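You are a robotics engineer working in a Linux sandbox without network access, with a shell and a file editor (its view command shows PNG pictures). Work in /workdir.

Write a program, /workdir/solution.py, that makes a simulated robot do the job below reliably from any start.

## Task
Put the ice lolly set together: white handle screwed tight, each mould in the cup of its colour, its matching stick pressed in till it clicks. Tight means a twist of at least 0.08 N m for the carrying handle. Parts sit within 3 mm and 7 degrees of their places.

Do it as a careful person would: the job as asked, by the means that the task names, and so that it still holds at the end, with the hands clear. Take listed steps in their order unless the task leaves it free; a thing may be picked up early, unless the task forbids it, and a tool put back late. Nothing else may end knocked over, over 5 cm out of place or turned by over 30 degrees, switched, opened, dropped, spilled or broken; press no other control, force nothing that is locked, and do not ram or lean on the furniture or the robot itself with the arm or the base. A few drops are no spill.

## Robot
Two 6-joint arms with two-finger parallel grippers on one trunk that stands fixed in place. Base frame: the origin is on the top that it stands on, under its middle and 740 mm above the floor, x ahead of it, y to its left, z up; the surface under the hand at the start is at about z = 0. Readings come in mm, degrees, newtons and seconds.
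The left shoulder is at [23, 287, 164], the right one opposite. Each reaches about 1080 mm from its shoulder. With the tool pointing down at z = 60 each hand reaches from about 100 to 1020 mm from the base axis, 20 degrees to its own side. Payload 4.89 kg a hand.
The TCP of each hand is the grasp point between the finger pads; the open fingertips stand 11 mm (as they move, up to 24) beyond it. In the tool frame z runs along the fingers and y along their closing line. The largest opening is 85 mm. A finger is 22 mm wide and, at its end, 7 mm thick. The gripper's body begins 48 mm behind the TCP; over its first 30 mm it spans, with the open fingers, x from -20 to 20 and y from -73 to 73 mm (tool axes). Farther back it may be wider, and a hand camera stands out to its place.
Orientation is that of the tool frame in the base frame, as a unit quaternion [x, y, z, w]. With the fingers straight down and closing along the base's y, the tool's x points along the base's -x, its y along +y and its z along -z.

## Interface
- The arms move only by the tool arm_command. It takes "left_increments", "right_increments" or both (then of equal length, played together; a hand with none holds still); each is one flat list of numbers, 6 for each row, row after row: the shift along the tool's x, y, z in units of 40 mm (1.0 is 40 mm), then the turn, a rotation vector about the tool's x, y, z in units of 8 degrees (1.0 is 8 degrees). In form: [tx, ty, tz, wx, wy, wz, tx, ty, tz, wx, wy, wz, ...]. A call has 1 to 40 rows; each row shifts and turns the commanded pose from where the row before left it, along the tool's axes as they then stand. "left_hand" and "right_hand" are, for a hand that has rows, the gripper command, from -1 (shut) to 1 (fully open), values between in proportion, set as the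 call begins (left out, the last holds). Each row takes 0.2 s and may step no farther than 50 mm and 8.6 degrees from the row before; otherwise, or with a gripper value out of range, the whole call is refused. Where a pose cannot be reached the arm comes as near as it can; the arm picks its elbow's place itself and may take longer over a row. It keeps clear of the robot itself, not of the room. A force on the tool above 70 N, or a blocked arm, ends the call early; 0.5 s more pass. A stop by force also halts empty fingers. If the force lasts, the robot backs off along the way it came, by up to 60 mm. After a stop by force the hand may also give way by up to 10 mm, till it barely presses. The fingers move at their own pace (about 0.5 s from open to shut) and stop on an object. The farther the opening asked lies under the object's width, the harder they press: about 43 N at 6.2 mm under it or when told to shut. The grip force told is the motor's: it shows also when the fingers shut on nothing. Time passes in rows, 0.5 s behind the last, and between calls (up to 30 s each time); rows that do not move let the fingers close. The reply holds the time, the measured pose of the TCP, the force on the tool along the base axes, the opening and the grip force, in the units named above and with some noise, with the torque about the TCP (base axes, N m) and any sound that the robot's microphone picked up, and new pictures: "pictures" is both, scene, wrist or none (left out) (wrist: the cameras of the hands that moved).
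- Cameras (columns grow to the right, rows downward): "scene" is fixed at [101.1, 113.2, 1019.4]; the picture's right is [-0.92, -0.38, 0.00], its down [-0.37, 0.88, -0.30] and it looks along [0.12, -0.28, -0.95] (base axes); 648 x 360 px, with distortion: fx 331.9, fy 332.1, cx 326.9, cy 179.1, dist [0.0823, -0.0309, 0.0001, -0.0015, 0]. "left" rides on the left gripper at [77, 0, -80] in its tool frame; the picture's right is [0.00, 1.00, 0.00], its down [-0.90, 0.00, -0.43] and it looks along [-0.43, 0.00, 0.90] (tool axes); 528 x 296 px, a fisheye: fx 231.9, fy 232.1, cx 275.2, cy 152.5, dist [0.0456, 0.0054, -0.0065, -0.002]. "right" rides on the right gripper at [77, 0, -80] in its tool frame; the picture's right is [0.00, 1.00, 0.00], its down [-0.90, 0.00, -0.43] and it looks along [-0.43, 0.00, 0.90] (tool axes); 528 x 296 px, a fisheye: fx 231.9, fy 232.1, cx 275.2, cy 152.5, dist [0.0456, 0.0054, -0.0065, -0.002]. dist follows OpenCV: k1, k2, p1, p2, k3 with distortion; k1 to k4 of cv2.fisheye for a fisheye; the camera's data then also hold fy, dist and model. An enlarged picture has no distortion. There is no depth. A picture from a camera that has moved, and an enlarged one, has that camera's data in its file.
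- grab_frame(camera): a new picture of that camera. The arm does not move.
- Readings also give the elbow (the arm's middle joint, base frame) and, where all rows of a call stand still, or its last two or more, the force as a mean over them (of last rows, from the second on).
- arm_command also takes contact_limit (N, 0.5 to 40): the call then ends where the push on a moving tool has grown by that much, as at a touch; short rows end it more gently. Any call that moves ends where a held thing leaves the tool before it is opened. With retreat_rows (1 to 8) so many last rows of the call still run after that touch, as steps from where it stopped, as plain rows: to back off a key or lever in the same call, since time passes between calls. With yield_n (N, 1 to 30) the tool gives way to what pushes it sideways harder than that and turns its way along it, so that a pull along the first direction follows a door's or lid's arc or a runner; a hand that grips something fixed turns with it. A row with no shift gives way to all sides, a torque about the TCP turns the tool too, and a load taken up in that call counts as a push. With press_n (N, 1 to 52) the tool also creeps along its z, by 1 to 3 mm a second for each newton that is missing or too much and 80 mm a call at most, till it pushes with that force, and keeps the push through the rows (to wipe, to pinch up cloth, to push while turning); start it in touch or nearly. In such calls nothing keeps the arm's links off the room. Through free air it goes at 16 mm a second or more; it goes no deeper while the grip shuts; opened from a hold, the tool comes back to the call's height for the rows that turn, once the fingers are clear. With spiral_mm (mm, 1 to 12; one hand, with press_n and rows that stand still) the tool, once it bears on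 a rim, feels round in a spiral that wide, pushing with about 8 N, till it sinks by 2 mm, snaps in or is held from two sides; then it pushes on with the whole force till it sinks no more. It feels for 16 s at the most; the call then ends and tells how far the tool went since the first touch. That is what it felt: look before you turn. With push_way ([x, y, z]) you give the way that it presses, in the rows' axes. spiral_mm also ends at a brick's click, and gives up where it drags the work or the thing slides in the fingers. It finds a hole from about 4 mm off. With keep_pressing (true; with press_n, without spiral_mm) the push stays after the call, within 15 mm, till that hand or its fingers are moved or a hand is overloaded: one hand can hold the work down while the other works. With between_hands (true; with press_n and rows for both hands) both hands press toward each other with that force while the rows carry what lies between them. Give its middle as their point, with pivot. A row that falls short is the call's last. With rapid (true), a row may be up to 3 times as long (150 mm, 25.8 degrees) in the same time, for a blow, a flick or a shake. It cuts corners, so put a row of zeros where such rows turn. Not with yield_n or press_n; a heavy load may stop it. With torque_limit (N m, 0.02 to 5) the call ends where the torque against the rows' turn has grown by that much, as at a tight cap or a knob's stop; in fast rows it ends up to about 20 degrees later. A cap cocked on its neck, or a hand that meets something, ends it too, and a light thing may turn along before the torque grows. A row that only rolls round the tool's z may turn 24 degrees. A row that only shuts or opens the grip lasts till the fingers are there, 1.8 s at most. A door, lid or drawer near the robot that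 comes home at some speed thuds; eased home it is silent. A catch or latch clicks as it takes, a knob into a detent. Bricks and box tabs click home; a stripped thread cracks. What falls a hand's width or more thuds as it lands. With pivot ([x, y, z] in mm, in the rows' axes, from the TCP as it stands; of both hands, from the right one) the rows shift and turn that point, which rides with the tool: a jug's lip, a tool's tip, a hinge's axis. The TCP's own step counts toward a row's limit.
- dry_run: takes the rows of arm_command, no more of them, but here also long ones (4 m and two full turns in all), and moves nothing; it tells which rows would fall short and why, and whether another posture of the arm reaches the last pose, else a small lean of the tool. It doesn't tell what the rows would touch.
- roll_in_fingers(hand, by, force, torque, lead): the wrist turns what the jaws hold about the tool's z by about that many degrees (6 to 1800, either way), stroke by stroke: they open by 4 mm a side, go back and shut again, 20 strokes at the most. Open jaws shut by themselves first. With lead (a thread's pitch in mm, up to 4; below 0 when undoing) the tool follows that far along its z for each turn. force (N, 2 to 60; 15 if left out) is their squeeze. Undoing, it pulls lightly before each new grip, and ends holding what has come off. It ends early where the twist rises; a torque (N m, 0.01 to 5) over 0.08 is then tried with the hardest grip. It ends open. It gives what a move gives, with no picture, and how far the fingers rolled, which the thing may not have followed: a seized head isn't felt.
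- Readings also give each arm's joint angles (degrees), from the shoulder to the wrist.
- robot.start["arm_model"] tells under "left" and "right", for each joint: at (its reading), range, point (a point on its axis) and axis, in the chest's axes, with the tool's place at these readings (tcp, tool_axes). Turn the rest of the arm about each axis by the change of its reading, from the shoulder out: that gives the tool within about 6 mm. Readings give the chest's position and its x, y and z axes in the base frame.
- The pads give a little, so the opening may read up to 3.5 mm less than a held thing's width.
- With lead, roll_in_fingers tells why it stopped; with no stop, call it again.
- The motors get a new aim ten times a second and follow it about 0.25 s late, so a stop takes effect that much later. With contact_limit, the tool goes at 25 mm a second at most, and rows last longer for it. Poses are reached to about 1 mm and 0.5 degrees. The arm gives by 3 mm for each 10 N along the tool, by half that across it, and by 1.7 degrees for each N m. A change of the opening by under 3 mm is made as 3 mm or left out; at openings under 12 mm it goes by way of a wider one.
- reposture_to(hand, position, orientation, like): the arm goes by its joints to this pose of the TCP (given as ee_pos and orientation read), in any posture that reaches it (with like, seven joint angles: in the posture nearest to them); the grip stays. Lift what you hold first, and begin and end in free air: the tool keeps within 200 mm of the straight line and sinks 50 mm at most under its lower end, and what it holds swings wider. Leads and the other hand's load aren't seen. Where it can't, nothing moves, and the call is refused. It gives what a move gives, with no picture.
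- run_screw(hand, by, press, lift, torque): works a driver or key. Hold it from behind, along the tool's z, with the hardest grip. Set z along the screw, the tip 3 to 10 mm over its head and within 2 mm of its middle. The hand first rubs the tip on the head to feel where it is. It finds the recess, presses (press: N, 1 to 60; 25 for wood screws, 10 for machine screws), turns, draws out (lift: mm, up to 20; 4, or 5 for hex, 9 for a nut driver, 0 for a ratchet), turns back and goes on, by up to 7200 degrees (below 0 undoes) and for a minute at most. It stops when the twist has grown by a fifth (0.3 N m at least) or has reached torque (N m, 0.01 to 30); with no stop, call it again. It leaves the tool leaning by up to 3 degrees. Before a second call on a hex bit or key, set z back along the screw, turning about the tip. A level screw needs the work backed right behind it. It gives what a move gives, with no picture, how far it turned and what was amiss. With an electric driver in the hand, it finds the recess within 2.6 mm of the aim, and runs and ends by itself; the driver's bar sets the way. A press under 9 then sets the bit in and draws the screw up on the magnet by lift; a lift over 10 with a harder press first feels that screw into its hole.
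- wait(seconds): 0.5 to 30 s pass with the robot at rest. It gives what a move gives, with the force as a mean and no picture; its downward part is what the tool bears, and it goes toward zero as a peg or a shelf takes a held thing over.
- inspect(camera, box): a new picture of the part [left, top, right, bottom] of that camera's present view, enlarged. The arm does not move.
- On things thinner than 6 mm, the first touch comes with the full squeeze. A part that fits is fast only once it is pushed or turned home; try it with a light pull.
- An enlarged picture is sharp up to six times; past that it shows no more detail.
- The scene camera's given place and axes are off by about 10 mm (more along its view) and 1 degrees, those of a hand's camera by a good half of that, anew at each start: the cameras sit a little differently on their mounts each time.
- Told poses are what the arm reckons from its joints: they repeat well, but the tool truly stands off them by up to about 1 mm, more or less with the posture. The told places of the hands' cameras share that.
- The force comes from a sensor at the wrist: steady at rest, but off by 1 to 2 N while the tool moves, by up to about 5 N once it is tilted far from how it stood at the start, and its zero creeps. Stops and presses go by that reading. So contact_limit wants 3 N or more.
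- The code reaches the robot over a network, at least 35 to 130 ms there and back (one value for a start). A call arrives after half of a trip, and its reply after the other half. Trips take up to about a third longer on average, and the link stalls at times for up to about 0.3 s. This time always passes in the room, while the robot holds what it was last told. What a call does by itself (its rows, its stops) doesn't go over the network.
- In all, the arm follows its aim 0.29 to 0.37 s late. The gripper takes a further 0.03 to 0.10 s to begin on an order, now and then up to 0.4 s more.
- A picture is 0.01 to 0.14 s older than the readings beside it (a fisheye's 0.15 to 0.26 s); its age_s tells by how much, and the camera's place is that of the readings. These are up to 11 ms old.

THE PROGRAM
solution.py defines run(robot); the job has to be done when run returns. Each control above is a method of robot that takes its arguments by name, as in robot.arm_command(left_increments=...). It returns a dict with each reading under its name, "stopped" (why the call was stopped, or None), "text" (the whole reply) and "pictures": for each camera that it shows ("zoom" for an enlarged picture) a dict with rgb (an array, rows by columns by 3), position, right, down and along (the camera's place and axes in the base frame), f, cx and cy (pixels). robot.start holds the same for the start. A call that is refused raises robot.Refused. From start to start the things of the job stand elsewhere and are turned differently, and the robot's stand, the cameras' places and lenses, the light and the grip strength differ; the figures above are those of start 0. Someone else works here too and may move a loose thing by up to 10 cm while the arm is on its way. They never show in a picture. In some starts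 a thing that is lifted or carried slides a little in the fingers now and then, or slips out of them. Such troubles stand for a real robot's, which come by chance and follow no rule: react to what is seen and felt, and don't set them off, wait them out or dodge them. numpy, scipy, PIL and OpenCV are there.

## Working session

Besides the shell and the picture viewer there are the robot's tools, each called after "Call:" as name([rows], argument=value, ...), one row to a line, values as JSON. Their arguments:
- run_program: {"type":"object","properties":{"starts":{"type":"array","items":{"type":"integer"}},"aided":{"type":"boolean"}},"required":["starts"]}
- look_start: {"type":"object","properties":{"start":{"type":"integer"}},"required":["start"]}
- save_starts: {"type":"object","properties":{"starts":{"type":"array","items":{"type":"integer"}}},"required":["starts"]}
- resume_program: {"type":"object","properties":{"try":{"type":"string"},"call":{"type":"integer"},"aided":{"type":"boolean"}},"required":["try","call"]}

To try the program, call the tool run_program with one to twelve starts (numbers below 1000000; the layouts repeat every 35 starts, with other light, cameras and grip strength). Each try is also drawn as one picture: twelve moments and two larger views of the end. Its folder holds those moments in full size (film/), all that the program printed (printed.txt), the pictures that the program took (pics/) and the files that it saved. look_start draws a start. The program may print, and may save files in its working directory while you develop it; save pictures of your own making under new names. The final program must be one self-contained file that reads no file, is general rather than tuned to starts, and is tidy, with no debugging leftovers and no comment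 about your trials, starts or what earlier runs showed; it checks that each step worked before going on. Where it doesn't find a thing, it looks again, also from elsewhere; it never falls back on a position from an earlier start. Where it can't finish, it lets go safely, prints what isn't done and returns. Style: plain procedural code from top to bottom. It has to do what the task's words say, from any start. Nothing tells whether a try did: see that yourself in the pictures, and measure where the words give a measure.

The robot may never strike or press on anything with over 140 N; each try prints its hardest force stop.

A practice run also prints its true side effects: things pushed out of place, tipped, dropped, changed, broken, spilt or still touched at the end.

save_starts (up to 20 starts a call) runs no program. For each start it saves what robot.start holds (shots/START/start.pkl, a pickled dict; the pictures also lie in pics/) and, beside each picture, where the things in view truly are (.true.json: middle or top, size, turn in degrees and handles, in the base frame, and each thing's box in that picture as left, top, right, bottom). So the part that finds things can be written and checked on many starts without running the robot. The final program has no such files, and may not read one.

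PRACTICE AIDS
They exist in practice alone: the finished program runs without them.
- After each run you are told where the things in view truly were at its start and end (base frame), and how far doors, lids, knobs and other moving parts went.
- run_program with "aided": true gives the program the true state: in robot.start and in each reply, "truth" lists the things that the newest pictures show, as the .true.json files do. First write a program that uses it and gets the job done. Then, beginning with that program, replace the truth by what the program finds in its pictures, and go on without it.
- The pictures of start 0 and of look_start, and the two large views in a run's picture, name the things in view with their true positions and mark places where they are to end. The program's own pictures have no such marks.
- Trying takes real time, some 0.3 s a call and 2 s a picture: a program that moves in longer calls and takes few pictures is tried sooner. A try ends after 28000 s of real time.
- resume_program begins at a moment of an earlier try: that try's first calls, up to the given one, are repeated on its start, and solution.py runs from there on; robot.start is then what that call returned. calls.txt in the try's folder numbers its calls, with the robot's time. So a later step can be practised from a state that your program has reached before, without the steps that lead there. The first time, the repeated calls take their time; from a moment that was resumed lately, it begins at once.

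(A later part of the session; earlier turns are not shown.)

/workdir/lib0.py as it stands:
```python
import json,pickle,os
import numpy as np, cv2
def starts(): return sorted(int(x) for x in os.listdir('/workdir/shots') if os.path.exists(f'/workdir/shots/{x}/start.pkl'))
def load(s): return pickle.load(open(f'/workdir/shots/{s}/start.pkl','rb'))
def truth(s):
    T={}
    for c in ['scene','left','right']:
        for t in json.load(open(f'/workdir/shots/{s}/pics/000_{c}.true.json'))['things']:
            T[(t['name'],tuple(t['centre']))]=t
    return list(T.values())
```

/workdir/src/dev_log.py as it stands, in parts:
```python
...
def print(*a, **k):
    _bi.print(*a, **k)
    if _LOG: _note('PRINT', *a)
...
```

```bash
cd /workdir; cat src/d_handle.py
```

```text
# ---------------------------------------------------------------- handling

IN_HAND = (4, 2, 4, 0.7, 5, 0.5)   # how far a held part may be off, along and about the tool's axes


def raise_hand(robot, hand, height):
    """Takes the tool straight up, as near to that height as it gets."""
    pose = tool_pose(hand)
    goals = np.array([shift(z=rise) @ pose for rise in np.arange(0, max(height - pose[2, 3], 0) + 10, 10)])
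    q, good = solve(hand, goals, joints(hand))
    gaps = np.where(good, clearance(hand, q, now[hand + "_width"]), -1000)
    blocked = np.flatnonzero(gaps < min(gaps[0] - 2, 1))
    last = blocked[0] - 1 if len(blocked) else len(goals) - 1
    if last > 0:
        slide(robot, hand, goals[last], step=30)


def back_off(robot, hand, distance):
    slide(robot, hand, tool_pose(hand) @ shift(z=-distance))


def has_hold(hand):
    return now[hand + "_width"] > 2.5 and now[hand + "_grip_force"] > 8


def check_hold(hand):
    if not has_hold(hand):
        raise Failed(f"the {held.pop(hand)[0]} has left the {hand} hand")


def grip(robot, hand, name, pose):
    """Shuts the fingers on a part, which they centre and square.  Tells whether they have it."""
    in_hand = inv(tool_pose(hand)) @ pose
    width = set_opening(robot, hand, 0)
    axis = unit(in_hand[:3, 2] * [1, 0, 1])
    spot = np.dot([0, 0, 10] - in_hand[:3, 3], axis)
    edgewise = kind(name) == "stick" and width > (15 if spot > 0 else 7)
    held[hand] = (name, frame(in_hand[:3, 3] * [1, 0, 1], axis, [0, 1, 0] if edgewise else np.cross([0, 1, 0], axis)))
    widths = {"mould": (28, 38), "stick": (10, 21) if spot > 0 else (2.5, 12), "handle": (26, 32) if spot > 25 else (12, 17)}
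    if not (has_hold(hand) and widths[kind(name)][0] < width < widths[kind(name)][1]):
        del held[hand]
    return hand in held


def let_go(robot, hand, opening):
    set_opening(robot, hand, opening)
    name, in_hand = held.pop(hand)
    things[name] = tool_pose(hand) @ in_hand


def look_in_hand(robot, hand):
    """Measures how the part sits in the fingers."""
    name, in_hand = held[hand]
    tool = tool_pose(hand)
    views = [close_view(robot, hand, np.vstack([extent(name, tool @ shift(z=slip) @ in_hand) for slip in (0, 12)]))]
    pose = fit(views, name, tool @ in_hand, IN_HAND, tool)
    if support(views, name, pose) < 0.6:
        offsets = np.mgrid[-15:16:3, 0:1, -12:31:3].reshape(3, -1).T @ tool[:3, :3].T
        swung = [tool @ shift(z=10) @ turn(y=swing) @ shift(z=-10) @ in_hand for swing in range(-42, 43, 7)]
        rough = sorted((match(views, name, start, offsets) for start in swung), key=lambda option: -option[0])[:3]
        poses = [pose] + [fit(views, name, start, IN_HAND, tool) for _, start in rough]
        pose = max(poses, key=lambda option: support(views, name, option))
    if support(views, name, pose) < 0.3:
        raise Failed(f"the {name} is not to be made out in the {hand} hand")
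    held[hand] = (name, inv(tool) @ pose)


def pick_up(robot, name):
    """Takes hold of a loose part, after a close look at it.  Gives the hand."""
    for _ in range(3):
        hand, grasp, opening = choose_grasp(name)
        park(robot, OTHER[hand])
        set_opening(robot, hand, opening)
        planned = things[name]
        travel(robot, hand, planned @ grasp @ shift(z=-100), rest=0)
        slide(robot, hand, planned @ grasp @ shift(z=-LOOK_GAP), rest=2)
        views = [close_view(robot, hand, np.vstack([extent(name, shift(*way) @ planned) for way in 8 * RING[::10]]))]
        pose = fit(views, name, planned, (9, 9, 0.3, 0.5, 0.5, 9))
        if support(views, name, pose) < 0.35:
            raise Failed(f"the {name} is not where it was")
        things[name] = pose
        move, spin = step_between(planned, pose)
        if np.linalg.norm(move) < 5 and np.linalg.norm(spin) < 8:
            break
        back_off(robot, hand, 60)
    goal = things[name] @ grasp
    slide(robot, hand, goal @ shift(z=-LOOK_GAP), rest=0)
    if slide(robot, hand, goal, step=5, contact_limit=4) and np.linalg.norm(step_between(tool_pose(hand), goal)[0]) > 4:
        back_off(robot, hand, LOOK_GAP)
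        raise Failed(f"something is in the way of the {name}")
    if not grip(robot, hand, name, things[name]):
        set_opening(robot, hand, max(opening, now[hand + "_width"] + 10))
        back_off(robot, hand, LOOK_GAP)
        raise Failed(f"the {hand} hand missed the {name}")
    del things[name]
    return hand


def lift(robot, hand):
    """Lifts a part that has just been gripped till it hangs clear of the others."""
    name, in_hand = held[hand]
    if held_by_top(in_hand):
        way_out = tool_pose(hand)[:3, :3] @ in_hand[:3, 2] * (60 if kind(name) == "stick" else 25)
        slide(robot, hand, shift(*way_out) @ tool_pose(hand), rest=0)
    raise_hand(robot, hand, tool_pose(hand)[2, 3] + 95 - lowest(name, tool_pose(hand) @ in_hand))
    check_hold(hand)


def put_down(robot, hand):
    """Lays a held part on a free spot of the table."""
    name, in_hand = held[hand]
    park(robot, OTHER[hand])
    lean = 60 if kind(name) == "stick" and held_by_top(in_hand) else 0
    attitudes = [turn(z=heading) @ turn(y=180 - lean) for heading in range(0, 360, 60)]
    goals = np.array([shift(x, y, 25 - lowest(name, attitude @ in_hand)) @ attitude for attitude in attitudes
                      for x in range(160, 441, 40) for y in range(-400, 201, 40)])
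    middles = (goals @ in_hand)[:, :3, 3] * [1, 1, 0] + 20 * UP
    room = np.min([distance_to(other, pose, middles) - 50 for other, pose in things.items()], axis=0)
    room = np.minimum(room, rate(hand, [shift(z=rise) @ goals for rise in (80, 0, -25)], 85) + 15)
    goal = goals[np.argmax(np.minimum(room, 50) - np.linalg.norm(middles - tool_pose(hand)[:3, 3], axis=1) / 30)]
    travel(robot, hand, shift(z=80) @ goal)
    slide(robot, hand, shift(z=15) @ goal, rest=0)
    slide(robot, hand, shift(z=-30) @ goal, step=4, contact_limit=3)
    let_go(robot, hand, now[hand + "_width"] + 25)
    back_off(robot, hand, LOOK_GAP)
    raise_hand(robot, hand, 200)


def hand_over(robot, giver):
    """Passes a part to the other hand, which takes it by its top end.  Gives that hand."""
    taker = OTHER[giver]
    look_in_hand(robot, giver)
    name, in_hand = held[giver]
    meeting = choose_meeting(giver)
    if meeting is None:
        put_down(robot, giver)
        raise Failed(f"the {name} has to be taken anew")
    pose, grasp = meeting
    opening = TOP_GRASP[kind(name)][1] + 8
    park(robot, taker)
    set_opening(robot, taker, opening)
    travel(robot, giver, pose @ inv(in_hand))
    travel(robot, taker, pose @ grasp @ shift(z=-100))
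    check_hold(giver)
    look_in_hand(robot, giver)
    pose = tool_pose(giver) @ held[giver][1]
    slide(robot, taker, pose @ grasp @ shift(z=-LOOK_GAP), rest=2)
    views = [close_view(robot, taker, extent(name, pose))]
    pose = fit(views, name, pose, (3, 3, 1, 1, 1, 1), tool_pose(taker))
    goal = pose @ grasp
    taken = False
    if has_hold(giver) and support(views, name, pose) > 0.2:
        slide(robot, taker, goal @ shift(z=-LOOK_GAP), rest=0)
        slide(robot, taker, goal, step=5, contact_limit=4)
        taken = np.linalg.norm(step_between(tool_pose(taker), goal)[0]) < 5 and grip(robot, taker, name, pose)
    if not taken:
        set_opening(robot, taker, opening)
        back_off(robot, taker, 80)
        raise Failed(f"the {taker} hand did not get the {name}")
    set_opening(robot, giver, now[giver + "_width"] + 20)
    del held[giver]
    back_off(robot, giver, 70)
    check_hold(taker)
    park(robot, giver)
    return taker


def aim(robot, hand):
    """Brings a held part over its place, by what the camera sees of both.  Gives the part's pose when it is seated."""
    name = held[hand][0]
    park(robot, OTHER[hand])
    look_in_hand(robot, hand)
    roll = choose_roll(hand)
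    if roll is None:
        put_down(robot, hand)
        raise Failed(f"the {hand} hand has no room to set the {name} in")
    spin, above = turn(z=roll), shift(z=ENTRY[kind(name)] + HOVER)
    travel(robot, hand, shift(z=max(SEAT_HEIGHT[kind(name)] + 65, 150) - SEAT_HEIGHT[kind(name)]) @ place(name) @ spin @ inv(held[hand][1]))
    for _ in range(4):
        slide(robot, hand, above @ place(name) @ spin @ inv(held[hand][1]), rest=2)
        check_hold(hand)
        views = [close_view(robot, hand, np.vstack([extent("stand", things["stand"]), extent(name, place(name))]))]
        stand = fit(views, "stand", things["stand"], ON_TABLE)
        if support(views, "stand", stand) < 0.3:
            raise Failed("the stand is not where it was")
        move_stand(stand)
        seat = place(name) @ spin
        if kind(name) == "stick":
            mould = name.replace("stick", "mould")
            found = fit(views, mould, place(mould), (1, 1, 0.1, 1, 1, 0.1), reaches=(3, 2, 1.5, 1, 1))
            seat = shift(*(found @ shift(z=41))[:2, 3] - seat[:2, 3]) @ seat
        look_in_hand(robot, hand)
        move, tilt = step_between(above @ seat, tool_pose(hand) @ held[hand][1])
        if np.linalg.norm(move) < 4 and np.linalg.norm(tilt) < 4:
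            break
    return seat


def height_over_seat(hand):
    name, in_hand = held[hand]
    return (tool_pose(hand) @ in_hand)[2, 3] - SEAT_HEIGHT[kind(name)]


def set_in(robot, hand):
    """Lowers a held part into its place, till it bears there."""
    name = held[hand][0]
    play = 9 if kind(name) == "handle" else 4
    for _ in range(3):
        goal = aim(robot, hand) @ inv(held[hand][1])
        slide(robot, hand, shift(z=tool_pose(hand)[2, 3] - goal[2, 3]) @ goal, rest=0)
        slide(robot, hand, shift(z=ENTRY[kind(name)] + 6) @ goal)
        slide(robot, hand, shift(z=-6) @ goal, step=3, contact_limit=5)
        now["clicked"] = "heard: snap" in now["text"]
        check_hold(hand)
        if height_over_seat(hand) > play:
            follow(robot, hand, [], rest=3, press_n=10, spiral_mm=4, push_way=list(-tool_pose(hand)[2, :3]))
            now["clicked"] |= "heard: snap" in now["text"]
        if height_over_seat(hand) < play:
            return
        slide(robot, hand, shift(z=ENTRY[kind(name)] + HOVER - height_over_seat(hand)) @ tool_pose(hand))
    raise Failed(f"the {name} does not go in")


def press_home(robot, hand):
    """Presses a stick in till it clicks."""
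    for force in (12, 22, 35):
        if not now.pop("clicked", False):
            follow(robot, hand, [], rest=8, press_n=force, push_way=list(-tool_pose(hand)[2, :3]))
            now["clicked"] = "heard: snap" in now["text"]
        else:
            return True
    return now.pop("clicked")


def twist(robot, hand, degrees, step, **options):
    """Rolls the tool about its own z.  Gives how far it turned."""
    before = now[hand + "_joint angles"][6]
    count = int(np.ceil(abs(degrees) / step))
    now.update(robot.arm_command(**{hand + "_increments": [0, 0, 0, 0, 0, degrees / count / 8] * count + [0] * 6}, **options))
    return abs(now[hand + "_joint angles"][6] - before)


def screw_tight(robot, hand):
    """Screws the handle onto the stud, stroke by stroke.  The push keeps the stand from turning along."""
    sense = np.sign(np.dot(arms[hand]["axes"][5], arms[hand]["tool"][:3, 2]))
    opening, start = TOP_GRASP["handle"][1], tool_pose(hand)
    axis = frame((start @ held[hand][1] @ shift(z=-60))[:3, 3], -UP, start[:3, 0])
    follow(robot, hand, [axis @ turn(z=degrees) @ inv(axis) @ start for degrees in range(6, 121, 6)], press_n=8, torque_limit=0.15)
    middle = np.array([*axis[:2, 3], SEAT_HEIGHT["handle"] + top_grasp("handle", 0)[2, 3]])
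    for _ in range(8):
        set_opening(robot, hand, opening)
        slide(robot, hand, frame(middle + 3 * UP, -UP, tool_pose(hand)[:3, 0]))
        twist(robot, hand, -170 - sense * now[hand + "_joint angles"][6], 24)
        if not 26 < set_opening(robot, hand, 0) < 32:
            break
        twist(robot, hand, 330, 20, press_n=8, torque_limit=0.15)
        if now["stopped"]:
            set_opening(robot, hand, opening)
            now.update(robot.wait(seconds=0.5))
            resting = now[hand + "_ft_torque"][2]
            set_opening(robot, hand, 0)
            follow(robot, hand, [], rest=6, press_n=20)
            twist(robot, hand, 45, 1.5, press_n=20, torque_limit=0.25)
            if now["stopped"] and now[hand + "_ft_torque"][2] - resting > 0.15:
                return True
    return False


def assemble(robot, name):
    """Takes a part from where it is to its place, and makes it fast."""
    for hand in list(held):
        if held[hand][0] != name:
            put_down(robot, hand)
    if not held and name not in things:
        raise Failed(f"the {name} is not to be seen")
    seated = not held and near_place(name)
    hand = next(iter(held)) if held else pick_up(robot, name)
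    now["clicked"] = False
    if not seated:
        lift(robot, hand)
        if not held_by_top(held[hand][1]):
            hand = hand_over(robot, hand)
        set_in(robot, hand)
    fast = {"mould": has_hold, "stick": press_home, "handle": screw_tight}
    fast = True if kind(name) == "mould" else fast[kind(name)](robot, hand)
    let_go(robot, hand, TOP_GRASP[kind(name)][1])
    back_off(robot, hand, 45)
    if not fast:
        raise Failed(f"the {name} is not fast yet")
    done.add(name)
    things[name] = place(name)
    raise_hand(robot, hand, 190)


def recover(robot):
    """After a step that failed: takes note of what the hands still hold, and raises them."""
    now.update(robot.wait(seconds=1))
    for hand in sorted(HANDS, key=lambda hand: hand in held):
        if hand in held and not has_hold(hand):
            del held[hand]
        raise_hand(robot, hand, 200)


def run(robot):
    now.update(robot.start)
    load_arms(robot.start)
    load_cameras(robot.start)
    things.update(room=np.eye(4), walls=shift(760, -535), leaflet=shift(455) @ turn(y=36))
    for hand in HANDS:
        slide(robot, hand, shift(z=max(0, 350 - tool_pose(hand)[2, 3])) @ tool_pose(hand), step=45)
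    setbacks = dict.fromkeys(PARTS + ["survey"], 0)
    while setbacks["survey"] < 4:
        name = "survey"
        try:
            survey(robot)
            todo = [part for part in PARTS if part not in done and setbacks[part] < 6]
            todo = [part for part in todo if kind(part) != "stick" or part.replace("stick", "mould") in done.union(todo)]
            if not todo:
                break
            for name in todo:
                assemble(robot, name)
        except (Failed, robot.Refused) as trouble:
            print(f"{name}: {trouble}")
            setbacks[name] += 1
            recover(robot)
    for hand in HANDS:
        try:
            if hand in held:
                put_down(robot, hand)
            park(robot, hand)
        except (Failed, robot.Refused) as trouble:
            print(trouble)
    missing = [part for part in PARTS if part not in done]
    print("Not done: " + ", ".join(missing) if missing else "The set is put together.")
```

```bash
cd /workdir; cat src/dev_truth.py src/dev_log.py; cat t12.py; cat lg.py; cat t16.py; cat vw.py; cat t14.py
```

```text
def truth_pose(t):
    yaw, tilt = np.radians(t['yaw']), np.radians(t['tilt'])
    if t['tilt'] < 5 or t['name'] in ('leaflet', 'stick holder', 'lolly stand'):
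        return shift(*t['centre']) @ turn(z=t['yaw'])
    return frame(t['centre'], [np.cos(yaw) * np.sin(tilt), np.sin(yaw) * np.sin(tilt), np.cos(tilt)], UP)


def truth_things(lst):
    out = {}
    for t in lst:
        n = t['name']; P = truth_pose(t)
        if n == 'leaflet':
            if t['centre'][1] > 300: continue
            P = shift(t['centre'][0], t['centre'][1], 0) @ turn(z=t['yaw'] + 90) @ shift(-96.5) @ turn(y=36)
        elif n == 'stick holder': n = 'holder'; P[2, 3] = 0
        elif n == 'lolly stand': n = 'stand'; P[2, 3] = 0
        elif n == 'carrying handle': n = 'white handle'
        elif 'lolly' in n: n = n.replace('lolly ', '')
        else: continue
        out[n] = P
    return out


import pickle as _pk, time as _time, builtins as _bi, copy as _cp, inspect as _ins, traceback as _tb
_LOG = []
def _note(*a):
    if _LOG: _bi.print('   #', *a, file=_LOG[0].f, flush=True)
def print(*a, **k):
    _bi.print(*a, **k)
    if _LOG: _note('PRINT', *a)
class Log:
    def __init__(s, robot):
        s.r = robot; s.start = robot.start; s.Refused = robot.Refused; s.n = 0; s.f = open('log.txt', 'w'); s.t0 = _time.time()
        s.truth = robot.start.get('truth'); s.vf = open('views.pkl', 'wb'); _LOG.append(s)
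        _pk.dump({k: v for k, v in robot.start.items() if k != 'pictures'}, open('start.pkl', 'wb'))
    def __getattr__(s, name):
        def call(**kw):
            out = getattr(s.r, name)(**kw); s.n += 1
            if out.get('pictures'): s.truth = out.get('truth')
            args = {k: (len(v) // 6 if k.endswith('increments') else np.round(v, 2).tolist() if not isinstance(v, str) else v) for k, v in kw.items()}
            hands = [h for h in HANDS if h + '_increments' in kw or kw.get('hand') == h] or (HANDS if name == 'wait' else [])
            txt = ' '.join(f"{h[0]}:{out[h+'_ee_pos']} F{out[h+'_wrist_force']} T{out[h+'_ft_torque']} w{out[h+'_width']} g{out[h+'_grip_force']} j6={out[h+'_joint angles'][6]}" for h in hands if h + '_ee_pos' in out)
            known = ('t', 'chest', 'left_', 'right_', 'left joints', 'right joints', 'pictures', 'truth')
            extra = [l for l in out['text'].split('\n') if not l.startswith(known) or l.startswith(('the', 'tu', 'to'))]
            who = [f.function for f in _ins.stack(0)[1:6] if f.function not in ('follow', 'run', '<listcomp>', '<module>')]
            _bi.print(s.n, round(_time.time() - s.t0), out.get('t', ''), '<'.join(who[:3]), name if name != 'arm_command' else '', args, txt, 'STOP ' + str(out['stopped']) if out['stopped'] else '', extra if name not in ('inspect', 'grab_frame') and extra else '', file=s.f, flush=True)
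            return out
        return call
_make_view = make_view
def make_view(hand, data):
    v = _make_view(hand, data)
    if _LOG:
        L = _LOG[0]
        _pk.dump({**{k: x for k, x in v.items() if k in ('hand', 'told', 'dist', 'focal', 'centre')}, 'n': L.n, 'truth': L.truth,
                  'cameras': {h: {k: x for k, x in c.items() if k != 'lens'} for h, c in cameras.items()}, 'things': dict(things), 'held': dict(held), 'done': set(done),
                  'now': {k: x for k, x in now.items() if k not in ('pictures', 'truth', 'arm_model', 'text')},
                  'who': [f.function for f in _ins.stack(0)[1:5]]}, L.vf); L.vf.flush()
        v['n'] = L.n; v['truth'] = L.truth
    return v
def _err(name, pose, truth):
    T = truth_things(truth or [])
    if name not in T: return ''
    return f"err {np.round(pose[:3, 3] - T[name][:3, 3], 1).tolist()} tilt {np.degrees(np.arccos(np.clip(pose[2, 2], -1, 1))):.1f}/{np.degrees(np.arccos(T[name][2, 2])):.1f}"
_fit = fit
def fit(views, name, pose, *a, **k):
    out = _fit(views, name, pose, *a, **k)
    who = _ins.stack(0)[1].function
    if who not in ('settle', '<listcomp>'):
        m, s = out[:3, 3] - pose[:3, 3], step_between(pose, out)[1]
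        _note('fit', who, name, 'moved', np.round(m, 1).tolist(), np.round(s, 1).tolist(), 'support %.2f' % support(views, name, out), _err(name, out, views[-1].get('truth')))
    return out
_search = search
def search(views, name, last):
    out = _search(views, name, last)
    tr = [t for v in views for t in (v.get('truth') or [])]
    _note('search', name, None if out is None else (np.round(out[:3, 3]).tolist(), 'support %.2f' % support(views, name, out), _err(name, out, tr)))
    return out
_assemble = assemble
def assemble(robot, name):
    _note('=========== assemble', name)
    return _assemble(robot, name)
_look_in_hand = look_in_hand
def look_in_hand(robot, hand):
    _look_in_hand(robot, hand)
    name, ih = held[hand]
    _note('in hand', name, np.round(ih[:3, 3], 1).tolist(), np.round(ih[:3, 2], 3).tolist(), _err(name, tool_pose(hand) @ ih, _LOG[0].truth))
_run = run
def run(robot):
    L = Log(robot)
    try:
        _run(L)
    except Exception:
        _note(_tb.format_exc()); raise
    _bi.print('calls', L.n, 't', now['t'], 'real', round(_time.time() - L.t0))
# offline planning test: stub robot, true poses
exec(open('dv.py').read())
import json, lib0, sys, traceback
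cv2.setNumThreads(1)
class Stub:
    class Refused(Exception): pass
def setq(hand,q):
    P=tool_at(hand,q); now[hand+'_ee_pos']=P[:3,3].tolist(); now[hand+'_orientation']=Rotation.from_matrix(P[:3,:3]).as_quat().tolist()
    now[hand+'_joint angles']=np.insert(q,2,0).tolist()
STAT={}
def follow(robot,hand,poses,rest=1,**o):
    now['stopped']=None; now['text']=''
    STAT['rows']+=len(poses)+rest+3
    for P in poses:
        q,g=solve(hand,[P],joints(hand))
        if not g[0]: STAT['notes'].append(f'unreach {hand} {np.round(P[:3,3])} {np.round(q[0])} {[f.name for f in traceback.extract_stack()[-4:-1]]}')
        setq(hand,q[0])
        if 'contact_limit' in o and hand in held and height_over_seat(hand)<(6 if kind(held[hand][0])=='handle' else 0) and held_by_top(held[hand][1]): now['stopped']='touch'; now['text']='heard: snap'; break
    if hand+'_hand' in o: now[hand+'_width']=(o[hand+'_hand']+1)*42.5
    return now['stopped']
_grip=grip
def set_opening(robot,hand,w):
    STAT['rows']+=6
    now[hand+'_width']=w if w else STAT['w']; now[hand+'_grip_force']=0 if w else 40
    return now[hand+'_width']
def grip(robot,hand,name,pose):
    ih=inv(tool_pose(hand))@pose; spot=np.dot([0,0,10]-ih[:3,3],ih[:3,2])
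    STAT['w']={'mould':35,'stick':18 if spot>0 else 4,'handle':29 if spot>25 else 14}[kind(name)]
    return _grip(robot,hand,name,pose)
def close_view(*a): STAT['pics']+=1; return None
def wide_view(*a): STAT['pics']+=1; return None
def fit(views,name,pose,*a,**k): return pose
def support(*a): return 1
def screw_tight(*a): return True
def why(hand,q,width,load):
    c,r,link=robot_spheres(hand,q[None],width,load); c=c[0]; f=link>=2; o={}
    g=(c[:,2]-r)*np.where((link==7)|(r<7),6,1); g[~f]=999; o['table']=(g.min(),link[g.argmin()])
    for n,p in things.items():
        g=distance_to(n,p,c)-r; g[~f]=999; o[n]=(g.min(),link[g.argmin()])
    o['self']=(gap_between(c[link>=5],r[link>=5],c[link<=2],r[link<=2]),0); o['self3']=(gap_between(c[link>=6],r[link>=6],c[link==3],r[link==3]),0)
    t,tr,_=robot_spheres(OTHER[hand],joints(OTHER[hand])[None],now[OTHER[hand]+'_width'],held.get(OTHER[hand])); o['other']=(gap_between(c[f],r[f],t[0],tr),0)
    return [(k,round(float(v[0]),1),int(v[1])) for k,v in sorted(o.items(),key=lambda kv:kv[1][0])[:2]]
_plan=plan_route
def plan_route(hand,goal):
    r=_plan(hand,goal)
    if r is None:
        a=joints(hand); w,l=now[hand+'_width'],held.get(hand)
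        STAT['notes'].append(f"  route {hand} {np.round(a)} {np.round(tool_at(hand,a)[:3,3])} {why(hand,a,w,l)} -> {np.round(goal)} {np.round(tool_at(hand,goal)[:3,3])} {why(hand,goal,w,l)}")
        q=between(hand,a,goal,15.); c=clearance(hand,q,w,l); STAT['notes'].append(f"     direct {np.round(c).astype(int).tolist()} {why(hand,q[c.argmin()],w,l)}")
    return r
_choose=choose_grasp
def choose_grasp(name):
    try: r=_choose(name)
    except Failed:
        pose=things[name]; axis=pose[:3,2]
        for hand in HANDS:
          for lean in (0,28):
           for heading in ((0,) if lean==0 else (0,90,180,270)):
            ap=(turn(z=heading+np.degrees(np.arctan2(axis[1],axis[0])))@turn(y=lean))[:3,:3]@-UP
            for flip in (0,180):
                spot,op=SIDE_GRASPS[kind(name)][0]
                G=frame(pose[:3,3]+spot*axis,ap,axis+1e-3*pose[:3,0])@shift(z=-15)@turn(z=flip)
                q,g=solve(hand,[G])
                if np.abs(tool_at(hand,q[0])-G).max()<1: STAT['notes'].append(f"     {hand} lean {lean} {heading} flip {flip} {g[0]} {np.round(q[0])} {why(hand,q[0],op,None)}")
        raise
    G=things[name]@r[1]
    if VERB: STAT['notes'].append(f"   {name} {np.round(things[name][:3,3])} {r[0]} lean {angle(G[:3,2],-UP):.0f} spot {(r[1]@shift(z=15))[2,3]:.0f} gap {rate(r[0],[[G]],r[2],ignore=[name])[0]:.0f}")
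    return r
VERB=os.environ.get('VERB')
def one(s):
    st=lib0.load(s); now.clear(); now.update(st); load_arms(st); things.clear(); held.clear(); done.clear(); load_cameras(st)
    STAT.update(rows=0,pics=0,notes=[])
    T=truth_things(lib0.truth(s)); t0=time.time()
    things.update(room=np.eye(4), walls=shift(760, -535), leaflet=shift(455) @ turn(y=36))
    R=Stub()
    for hand in HANDS: slide(R, hand, shift(z=max(0, 350 - tool_pose(hand)[2, 3])) @ tool_pose(hand), step=45)
    n=[len(tour(R,h,SURVEY[h])) for h in HANDS]
    things.update(T); things['walls']=shift(760,min(-540,json.load(open('edges.json'))[str(s)])-7)
    miss=[p for p in PARTS+['stand','holder','leaflet'] if p not in T]
    for name in PARTS:
        if name not in T: done.add(name); things[name]=place(name); continue
        try: assemble(R,name)
        except Failed as e:
            STAT['notes'].append(f'FAIL {name} {np.round(T[name][:3,3])} {e} {[f.name for f in traceback.extract_tb(e.__traceback__)]}'); held.clear(); done.add(name); things[name]=place(name)
            for h in HANDS: setq(h,solve(h,[PARK[h]])[0][0])
    return f"{s} views {n} missing {miss} sim {STAT['rows']*0.2:.0f} pics {STAT['pics']} cpu {time.time()-t0:.0f}"+''.join('\n    '+x for x in STAT['notes'])
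if __name__=='__main__':
    from multiprocessing import Pool
    with Pool(2) as p:
        for r in p.imap(one,[int(a) for a in sys.argv[1:]] or lib0.starts()): print(r,flush=True)
import sys,re
# lg.py run from to   (line numbers) compact view
L=open(f'/workdir/runs/{sys.argv[1]}/log.txt').read().split('\n')
if len(sys.argv)==2:
    for i,l in enumerate(L):
        if '=====' in l or 'PRINT' in l or 'Error' in l: print(i,l[:120])
else:
    for l in L[int(sys.argv[2]):int(sys.argv[3])]:
        if re.search(r'travel<|wide_view|close_view',l) and 'STOP' not in l and 'heard' not in l: continue
        if '# search' in l and len(sys.argv)<5: continue
        l=re.sub(r"\{'(left|right)_increments': (\d+),? ?",r'{\2 ',l); l=l.replace("'",'').replace('<assemble','').replace('contact_limit','cl').replace('look_in_hand','lih')
        l=re.sub(r'STOP stopped in row (\d+) \(\w+ hand\): (.{0,28}).*?(\[.*)?$',lambda m:f"STOP{m[1]} {m[2]} "+' '.join(re.findall(r'heard[^\],]*',m[0])),l)
        l=re.sub(r'^(\d+) \d+ ',r'\1 ',l)
        if len(sys.argv)<6: l=re.sub(r' T\[[^\]]*\]','',l); l=re.sub(r' j6=\S+','',l)
        print(l[:260])
# in-hand fits offline: print error of H0 and H1 candidates
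exec(open('vw.py').read())
def cands(views,hand,prior):
    name=held[hand][0]; tool=tool_pose(hand)
    out=[fit(views,name,tool@prior,(2,1.5,3,0.5,1.5,0.5),tool,reaches=(4,3,2,2,1.5,1,1)), fit(views,name,tool@prior,IN_HAND,tool)]
    offsets = np.mgrid[-15:16:3, 0:1, -12:31:3].reshape(3, -1).T @ tool[:3, :3].T
    swung = [tool @ shift(z=10) @ turn(y=swing) @ shift(z=-10) @ prior for swing in range(-42, 43, 7)]
    rough = sorted((match(views, name, start, offsets) for start in swung), key=lambda option: -option[0])[:3]
    return out+[fit(views, name, start, IN_HAND, tool) for _, start in rough]
vs=load_run(sys.argv[1]); last={}
for v0 in vs:
    if v0['dist'] is not None or not v0['held']: continue
    v=use(v0)
    hand=v['hand'] if v['hand'] in held else OTHER[v['hand']]
    name=held[hand][0]; key=(hand,name)
    if name not in v['T']: continue
    if key not in last or v['n']-last[key][1]>20: last[key]=(held[hand][1],v['n'])
    C=cands([v],hand,last[key][0]); last[key]=(inv(tool_pose(hand))@C[0],v['n'])
    T=v['T'][name]; R=tool_pose(hand)[:3,:3]
    print(v['n'],v['hand'][0],hand[0],name,v["who"][2][:8],' | '.join(f"{support([v],name,P):.2f} {np.round((P[:3,3]-T[:3,3])@R).astype(int).tolist()} {np.degrees(np.arccos(P[2,2])-np.arccos(T[2,2])):.0f}" for P in C[:2]+[max(C[2:],key=lambda P:support([v],name,P))]))
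exec(open('dv.py').read())
import sys
def load_run(run):
    """views of a full run, lazily with pictures; sets up arms and cameras"""
    d=f'/workdir/runs/{run}'; st=load_start(d); now.clear(); now.update(st); load_arms(st)
    vs=[]
    with open(d+'/views.pkl','rb') as f:
        while True:
            try: vs.append(pickle.load(f))
            except EOFError: break
    pics=sorted((p for p in glob.glob(d+'/pics/*.png') if re.search(r'\d+_(left|right|zoom)\.png$',p)),key=lambda p:(int(os.path.basename(p).split('_')[0]),p))
    assert len(pics)>=len(vs),(len(pics),len(vs))
    for v,p in zip(vs,pics): v['file']=p
    return vs
def use(v):
    """restore the program's state at that view"""
    v=dict(v); v['rgb']=cv2.imread(v['file'])[:,:,::-1].copy()
    now.update(v['now']); things.clear(); things.update(v['things']); held.clear(); held.update(v['held']); done.clear(); done.update(v['done'])
    for h,c in v['cameras'].items(): cameras[h]=dict(c)
    v['T']=truth_things(v['truth'] or [])
    return v
def show(v,items,size=396):
    im=draw(v,items); im=cv2.resize(im,None,fx=size/max(im.shape),fy=size/max(im.shape),interpolation=cv2.INTER_AREA)
    cv2.putText(im,f"{v['n']} {v['who'][2] if len(v['who'])>2 else ''}",(3,12),0,0.45,(255,0,0),1); return im
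exec(open('vw.py').read())
vs=load_run(sys.argv[1]); ims=[]
for n in map(int,sys.argv[2:]):
    v=use(next(v for v in vs if v['n']==n))
    ims.append(show(v,[(a,tool_pose(h)@b) for h,(a,b) in held.items()] if os.environ.get('D') else [],size=int(os.environ.get('S',396))))
grid(ims,int(os.environ.get('C',4)))
```

View /workdir/start0/pics/000_scene.png

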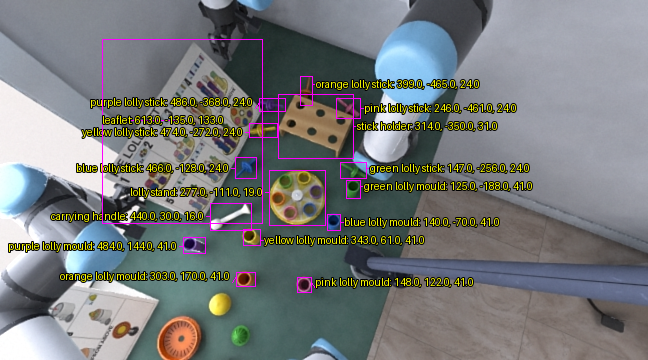

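```bash
cd /workdir; grep "fit aim" runs/014_start106/log.txt | cut -c1-150 | head -44; grep "fit hand_over\|fit pick_up" runs/014_start106/log.txt | cut -c1-150 | head -30; python3 - <<'E'
import lib0,collections
c=collections.Counter()
for s in lib0.starts():
    for t in lib0.truth(s):
        if 'lolly' in t['name'] and 'stand' not in t['name'] or 'handle' in t['name']:
            c[(t['name'].split()[-1],t['tilt'],t['centre'][2])]+=1
print(sorted(c.items()))
E
```

```text
   # fit aim stand moved [0.3, 0.5, -0.0] [-0.0, -0.0, -1.0] support 0.68 err [0.5, 0.5, -0.0] tilt 0.0/0.0
   # fit aim stand moved [0.5, 0.5, -0.0] [-0.0, 0.0, -0.3] support 0.51 err [0.2, 0.3, 0.0] tilt 0.0/0.0
   # fit aim stand moved [0.1, 0.0, -0.0] [-0.0, 0.0, 0.2] support 0.65 err [0.3, 0.4, -0.0] tilt 0.0/0.0
   # fit aim stand moved [-0.5, -0.1, 0.0] [-0.0, 0.0, -0.6] support 0.60 err [-0.2, 0.3, 0.0] tilt 0.0/0.0
   # fit aim stand moved [-3.6, -3.0, -0.0] [-0.0, 0.0, 1.1] support 0.59 err [-0.8, 1.3, -0.0] tilt 0.0/0.0
   # fit aim stand moved [-0.3, -0.3, -0.0] [-0.0, 0.0, -0.2] support 0.60 err [-1.1, 1.0, -0.0] tilt 0.0/0.0
   # fit aim stand moved [0.2, -0.9, -0.0] [0.0, -0.0, 1.2] support 0.51 err [-0.8, 0.1, -0.0] tilt 0.0/0.0
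   # fit aim stand moved [0.3, -0.1, -0.0] [0.0, -0.0, -0.3] support 0.56 err [-0.5, 0.1, -0.0] tilt 0.0/0.0
   # fit aim stand moved [0.3, 0.4, 0.0] [0.0, 0.0, -1.2] support 0.49 err [-0.3, 0.5, -0.0] tilt 0.0/0.0
   # fit aim stand moved [-0.2, -0.0, 0.0] [-0.0, -0.0, 0.5] support 0.45 err [-0.4, 0.4, -0.0] tilt 0.0/0.0
   # fit aim stand moved [-0.5, -0.1, 0.0] [-0.0, -0.0, -0.3] support 0.68 err [-0.9, 0.3, -0.0] tilt 0.0/0.0
   # fit aim yellow mould moved [0.1, 0.3, 0.0] [-0.1, 0.2, -0.0] support 0.29 err [-0.3, -0.6, 0.0] tilt 0.2/0.0
   # fit aim stand moved [0.3, 0.1, 0.0] [-0.0, -0.0, 0.0] support 0.63 err [-0.6, 0.4, 0.0] tilt 0.0/0.0
   # fit aim orange mould moved [-0.6, -0.2, 0.0] [0.1, -0.3, 0.0] support 0.42 err [-0.5, 0.8, 0.0] tilt 0.3/0.0
   # fit aim stand moved [0.5, 0.5, -0.0] [0.0, 0.0, -0.2] support 0.71 err [-0.5, 1.0, 0.0] tilt 0.0/0.0
   # fit aim pink mould moved [0.5, -0.5, -0.0] [-0.4, -0.1, 0.0] support 0.44 err [0.8, 0.4, -0.0] tilt 0.4/0.0
   # fit aim stand moved [-0.1, -0.1, -0.0] [0.0, 0.0, -0.1] support 0.69 err [-0.6, 0.9, 0.0] tilt 0.0/0.0
   # fit aim pink mould moved [0.6, -0.6, -0.0] [-0.3, -0.0, -0.0] support 0.31 err [0.7, 0.3, -0.0] tilt 0.3/0.0
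   # fit aim stand moved [0.8, -1.1, -0.0] [-0.0, 0.0, 0.1] support 0.70 err [0.2, -0.2, 0.0] tilt 0.0/0.0
   # fit aim pink mould moved [-0.1, 0.2, 0.0] [-0.1, -0.0, 0.0] support 0.20 err [-1.1, 0.9, -70.0] tilt 0.1/6.0
   # fit aim stand moved [0.1, 0.2, -0.0] [0.0, 0.0, -0.8] support 0.61 err [-0.6, 0.9, 0.0] tilt 0.0/0.0
   # fit aim blue mould moved [0.4, -0.1, -0.0] [-0.2, 0.1, -0.0] support 0.55 err [-0.5, 0.9, -0.0] tilt 0.2/0.0
   # fit aim stand moved [0.2, -0.6, -0.0] [-0.0, 0.0, 0.3] support 0.63 err [-0.4, 0.3, 0.0] tilt 0.0/0.0
   # fit aim purple mould moved [0.0, 0.3, 0.0] [-0.2, -0.4, -0.0] support 0.52 err [-0.0, 0.7, 0.0] tilt 0.4/0.0
   # fit pick_up white handle moved [-0.0, -2.1, -0.1] [-0.4, -0.1, -0.0] support 0.84 err [-0.8, -2.1, 2.9] tilt 91.1/91.0
   # fit hand_over white handle moved [0.4, 1.7, 0.7] [0.4, 0.5, -0.0] support 0.76 err [1.2, 0.7, 1.4] tilt 50.3/50.0
   # fit pick_up white handle moved [1.7, 1.1, -0.1] [0.2, -0.1, 0.8] support 0.58 err [1.2, 1.8, 0.3] tilt 0.2/0.0
   # fit pick_up white handle moved [2.0, 1.0, -0.1] [0.1, -0.1, 2.0] support 0.57 err [1.4, 1.8, 0.5] tilt 0.4/0.0
   # fit pick_up white handle moved [1.5, 1.1, -0.1] [0.1, -0.1, -0.1] support 0.66 err [1.1, 1.2, 0.4] tilt 0.3/0.0
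   # fit pick_up white handle moved [1.9, 0.3, -0.0] [0.3, -0.3, 1.6] support 0.59 err [0.5, 0.9, 0.4] tilt 0.4/0.0
   # fit pick_up white handle moved [1.8, 1.1, -0.1] [0.3, 0.0, -0.0] support 0.63 err [0.7, 1.6, 0.4] tilt 0.4/0.0
   # fit pick_up yellow mould moved [-1.0, -0.5, 0.0] [0.2, 0.0, -0.1] support 0.88 err [-1.3, -0.7, 0.0] tilt 0.2/0.0
   # fit pick_up green mould moved [1.2, -0.9, -0.0] [0.1, 0.1, -0.5] support 0.90 err [-0.1, -0.7, -0.0] tilt 0.1/0.0
   # fit pick_up orange mould moved [-0.1, -0.5, 0.0] [0.2, 0.0, 0.2] support 0.87 err [-0.4, -0.6, 0.0] tilt 0.2/0.0
   # fit pick_up pink mould moved [-0.5, -1.0, 0.0] [0.1, 0.0, 0.2] support 0.88 err [-1.0, -0.5, 0.0] tilt 0.1/0.0
   # fit pick_up blue mould moved [-0.2, -0.2, 0.0] [0.1, 0.0, 0.3] support 0.88 err [-1.1, -0.7, 0.0] tilt 0.1/0.0
   # fit pick_up purple mould moved [-0.6, 0.6, 0.0] [0.1, 0.0, 0.2] support 0.88 err [-1.2, 0.8, 0.0] tilt 0.1/0.0
   # fit pick_up yellow stick moved [1.2, -1.7, -0.0] [0.0, 0.0, 0.1] support 0.90 err [0.7, -0.5, 0.9] tilt 109.0/109.0
   # fit hand_over yellow stick moved [-0.1, -1.6, 0.3] [0.3, 0.3, -0.0] support 0.83 err [-1.9, 0.4, 1.5] tilt 44.3/44.0
   # fit pick_up orange stick moved [-0.3, -0.5, 0.0] [1.0, -0.1, 0.4] support 0.66 err [-0.8, 0.0, -0.7] tilt 108.1/107.0
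   # fit hand_over orange stick moved [-1.3, 0.4, -0.2] [-0.0, 0.0, -0.0] support 0.03 err [10.9, -23.0, 22.0] tilt 10.7/69.0
   # fit pick_up orange stick moved [0.1, -1.0, 0.0] [0.6, -0.0, 0.3] support 0.80 err [0.3, -0.6, -2.3] tilt 107.3/107.0
   # fit hand_over orange stick moved [0.1, -1.6, 0.4] [0.4, 0.4, -0.0] support 0.86 err [-1.6, 0.3, 1.5] tilt 42.7/43.0
   # fit pick_up pink stick moved [-0.7, 0.6, 0.0] [0.2, -0.0, 0.1] support 0.74 err [-0.3, 0.5, -1.6] tilt 109.2/109.0
   # fit hand_over pink stick moved [-3.5, -0.2, 0.1] [0.1, 0.0, 0.0] support 0.17 err [-4.4, 20.9, 17.4] tilt 1.7/63.0
   # fit pick_up pink stick moved [-0.5, 1.1, -0.0] [0.6, 0.0, 0.3] support 0.91 err [0.0, 1.3, -0.5] tilt 109.5/109.0
   # fit hand_over pink stick moved [1.1, 0.8, 0.6] [0.7, 0.4, 0.0] support 0.83 err [1.6, -0.0, 1.9] tilt 59.2/59.0
   # fit pick_up pink stick moved [1.7, 1.9, -0.0] [-0.2, -0.1, 0.3] support 0.70 err [0.6, 2.3, 1.0] tilt 1.3/0.0
   # fit pick_up pink stick moved [1.3, 1.7, 0.0] [-0.1, -0.1, -0.5] support 0.70 err [0.4, 1.3, 0.4] tilt 1.2/0.0
   # fit pick_up pink stick moved [1.4, 1.9, -0.0] [-0.1, -0.1, 0.1] support 0.69 err [0.5, 1.6, 0.8] tilt 1.0/0.0
   # fit pick_up blue stick moved [1.0, -0.5, -0.0] [-0.5, 0.2, -0.3] support 0.90 err [1.4, -0.0, 0.1] tilt 107.2/107.0
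   # fit hand_over blue stick moved [-0.1, -1.9, 0.5] [0.5, 0.4, -0.0] support 0.85 err [-1.3, -0.2, 2.2] tilt 43.0/43.0
   # fit pick_up purple stick moved [-0.5, 0.9, 0.0] [0.1, -0.1, -0.5] support 0.82 err [-1.0, 1.3, 0.0] tilt 0.1/0.0
[(('handle', 90, 15.0), 2), (('handle', 91, 15.0), 1), (('handle', 91, 16.0), 31), (('mould', 0, 41.0), 207), (('stick', 0, 57.0), 23), (('stick', 88, 21.0), 1), (('stick', 106, 23.0), 2), (('stick', 107, 23.0), 44), (('stick', 109, 24.0), 133), (('stick', 113, 24.0), 1)]
```

```bash
cd /workdir; grep "set_in" runs/014_start106/log.txt | grep "contact_limit\|press_n" | grep -v "aim<" | sed -E 's/ T\[[^]]*\]//; s/stopped in row/row/' | cut -c1-230 | head -24
```

```text
58 226 129.9 slide<set_in<assemble  {'right_increments': 10, 'contact_limit': 5} r:[308.7, -11.1, 148.8] F[-0.7, -1.3, -0.5] w30.0 g23.0 j6=-17.6 STOP row 7 (right hand): the force on the tool changed by as much as was asked; the 
723 2435 1336.9 slide<set_in<assemble  {'left_increments': 11, 'contact_limit': 5} l:[352.3, 42.2, 94.1] F[0.4, 1.2, -0.8] w35.7 g22.8 j6=-90.6 STOP row 7 (left hand): the force on the tool changed by as much as was asked; the com
724 2482 1354.2 set_in<assemble<assemble  {'left_increments': 3, 'press_n': 10, 'spiral_mm': 4, 'push_way': [-0.09, 0.01, 1.0]} l:[354.0, 45.7, 87.9] F[-3.7, 1.4, 9.4] w35.7 g23.0 j6=-91.5  ['the left tool went since the first tou
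747 2551 1389.8 slide<set_in<assemble  {'left_increments': 12, 'contact_limit': 5} l:[292.4, 57.2, 90.6] F[0.7, 0.5, 0.9] w35.7 g23.0 j6=-34.5 STOP row 11 (left hand): the force on the tool changed by as much as was asked; the com
767 2605 1418.6 slide<set_in<assemble  {'left_increments': 11, 'contact_limit': 5} l:[257.1, 6.7, 92.3] F[0.4, -0.1, 0.9] w36.9 g22.7 j6=54.4 STOP row 11 (left hand): the force on the tool changed by as much as was asked; the comm
787 2653 1445.5 slide<set_in<assemble  {'left_increments': 11, 'contact_limit': 5} l:[279.2, -47.6, 92.3] F[0.1, -0.3, 1.0] w36.5 g22.8 j6=116.1 STOP row 10 (left hand): the force on the tool changed by as much as was asked; the c
807 2709 1478.4 slide<set_in<assemble  {'left_increments': 12, 'contact_limit': 5} l:[338.7, -59.9, 91.7] F[0.1, 0.1, 1.1] w36.1 g22.9 j6=-173.0 STOP row 11 (left hand): the force on the tool changed by as much as was asked; the c
827 2768 1512.8 slide<set_in<assemble  {'left_increments': 11, 'contact_limit': 5} l:[376.8, -12.7, 91.2] F[0.6, 0.1, 1.2] w36.9 g22.6 j6=-148.9 STOP row 11 (left hand): the force on the tool changed by as much as was asked; the c
860 2890 1574.4 slide<set_in<assemble  {'left_increments': 22, 'contact_limit': 5} l:[353.3, 45.5, 130.5] F[0.1, -0.3, 0.2] w17.9 g22.5 j6=-3.3 STOP row 21 (left hand): the force on the tool changed by as much as was asked; the co
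1066 3717 2037.9 slide<set_in<assemble  {'left_increments': 22, 'contact_limit': 5} l:[254.7, 7.3, 129.3] F[0.3, 1.4, -0.1] w17.9 g22.6 j6=9.5 STOP row 22 (left hand): the force on the tool changed by as much as was asked; the com
1164 4094 2243.5 slide<set_in<assemble  {'right_increments': 23, 'contact_limit': 5} r:[275.0, -46.5, 131.5] F[-1.0, -0.5, 0.8] w17.9 g23.1 j6=-96.4 STOP row 20 (right hand): the force on the tool changed by as much as was asked; 
1165 4112 2249.7 set_in<assemble<assemble  {'right_increments': 3, 'press_n': 10, 'spiral_mm': 4, 'push_way': [-0.11, 0.01, 0.99]} r:[271.5, -44.4, 130.4] F[-1.6, 0.2, -0.4] w17.9 g22.9 j6=-96.3 STOP row 3 (right hand): it sank an
1174 4140 2259.7 slide<set_in<assemble  {'right_increments': 23, 'contact_limit': 5} r:[275.2, -47.3, 150.6] F[-0.8, -1.0, 0.6] w17.9 g22.9 j6=-96.2 STOP row 14 (right hand): the force on the tool changed by as much as was asked; 
1175 4181 2275.0 set_in<assemble<assemble  {'right_increments': 3, 'press_n': 10, 'spiral_mm': 4, 'push_way': [-0.1, 0.0, 0.99]} r:[272.9, -46.0, 129.3] F[-0.8, -1.8, 0.8] w17.9 g22.7 j6=-96.3 STOP row 3 (right hand): it sank and 
1325 4687 2620.5 slide<set_in<assemble  {'left_increments': 23, 'contact_limit': 5} l:[337.7, -58.0, 129.7] F[-0.8, 0.7, 0.4] w17.9 g22.8 j6=-173.0 STOP row 22 (left hand): the force on the tool changed by as much as was asked; th
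1345 4737 2651.8 slide<set_in<assemble  {'left_increments': 23, 'contact_limit': 5} l:[374.4, -12.5, 128.9] F[-1.7, 0.0, -0.2] w12.2 g22.5 j6=-88.0 STOP row 22 (left hand): the force on the tool changed by as much as was asked; th
```

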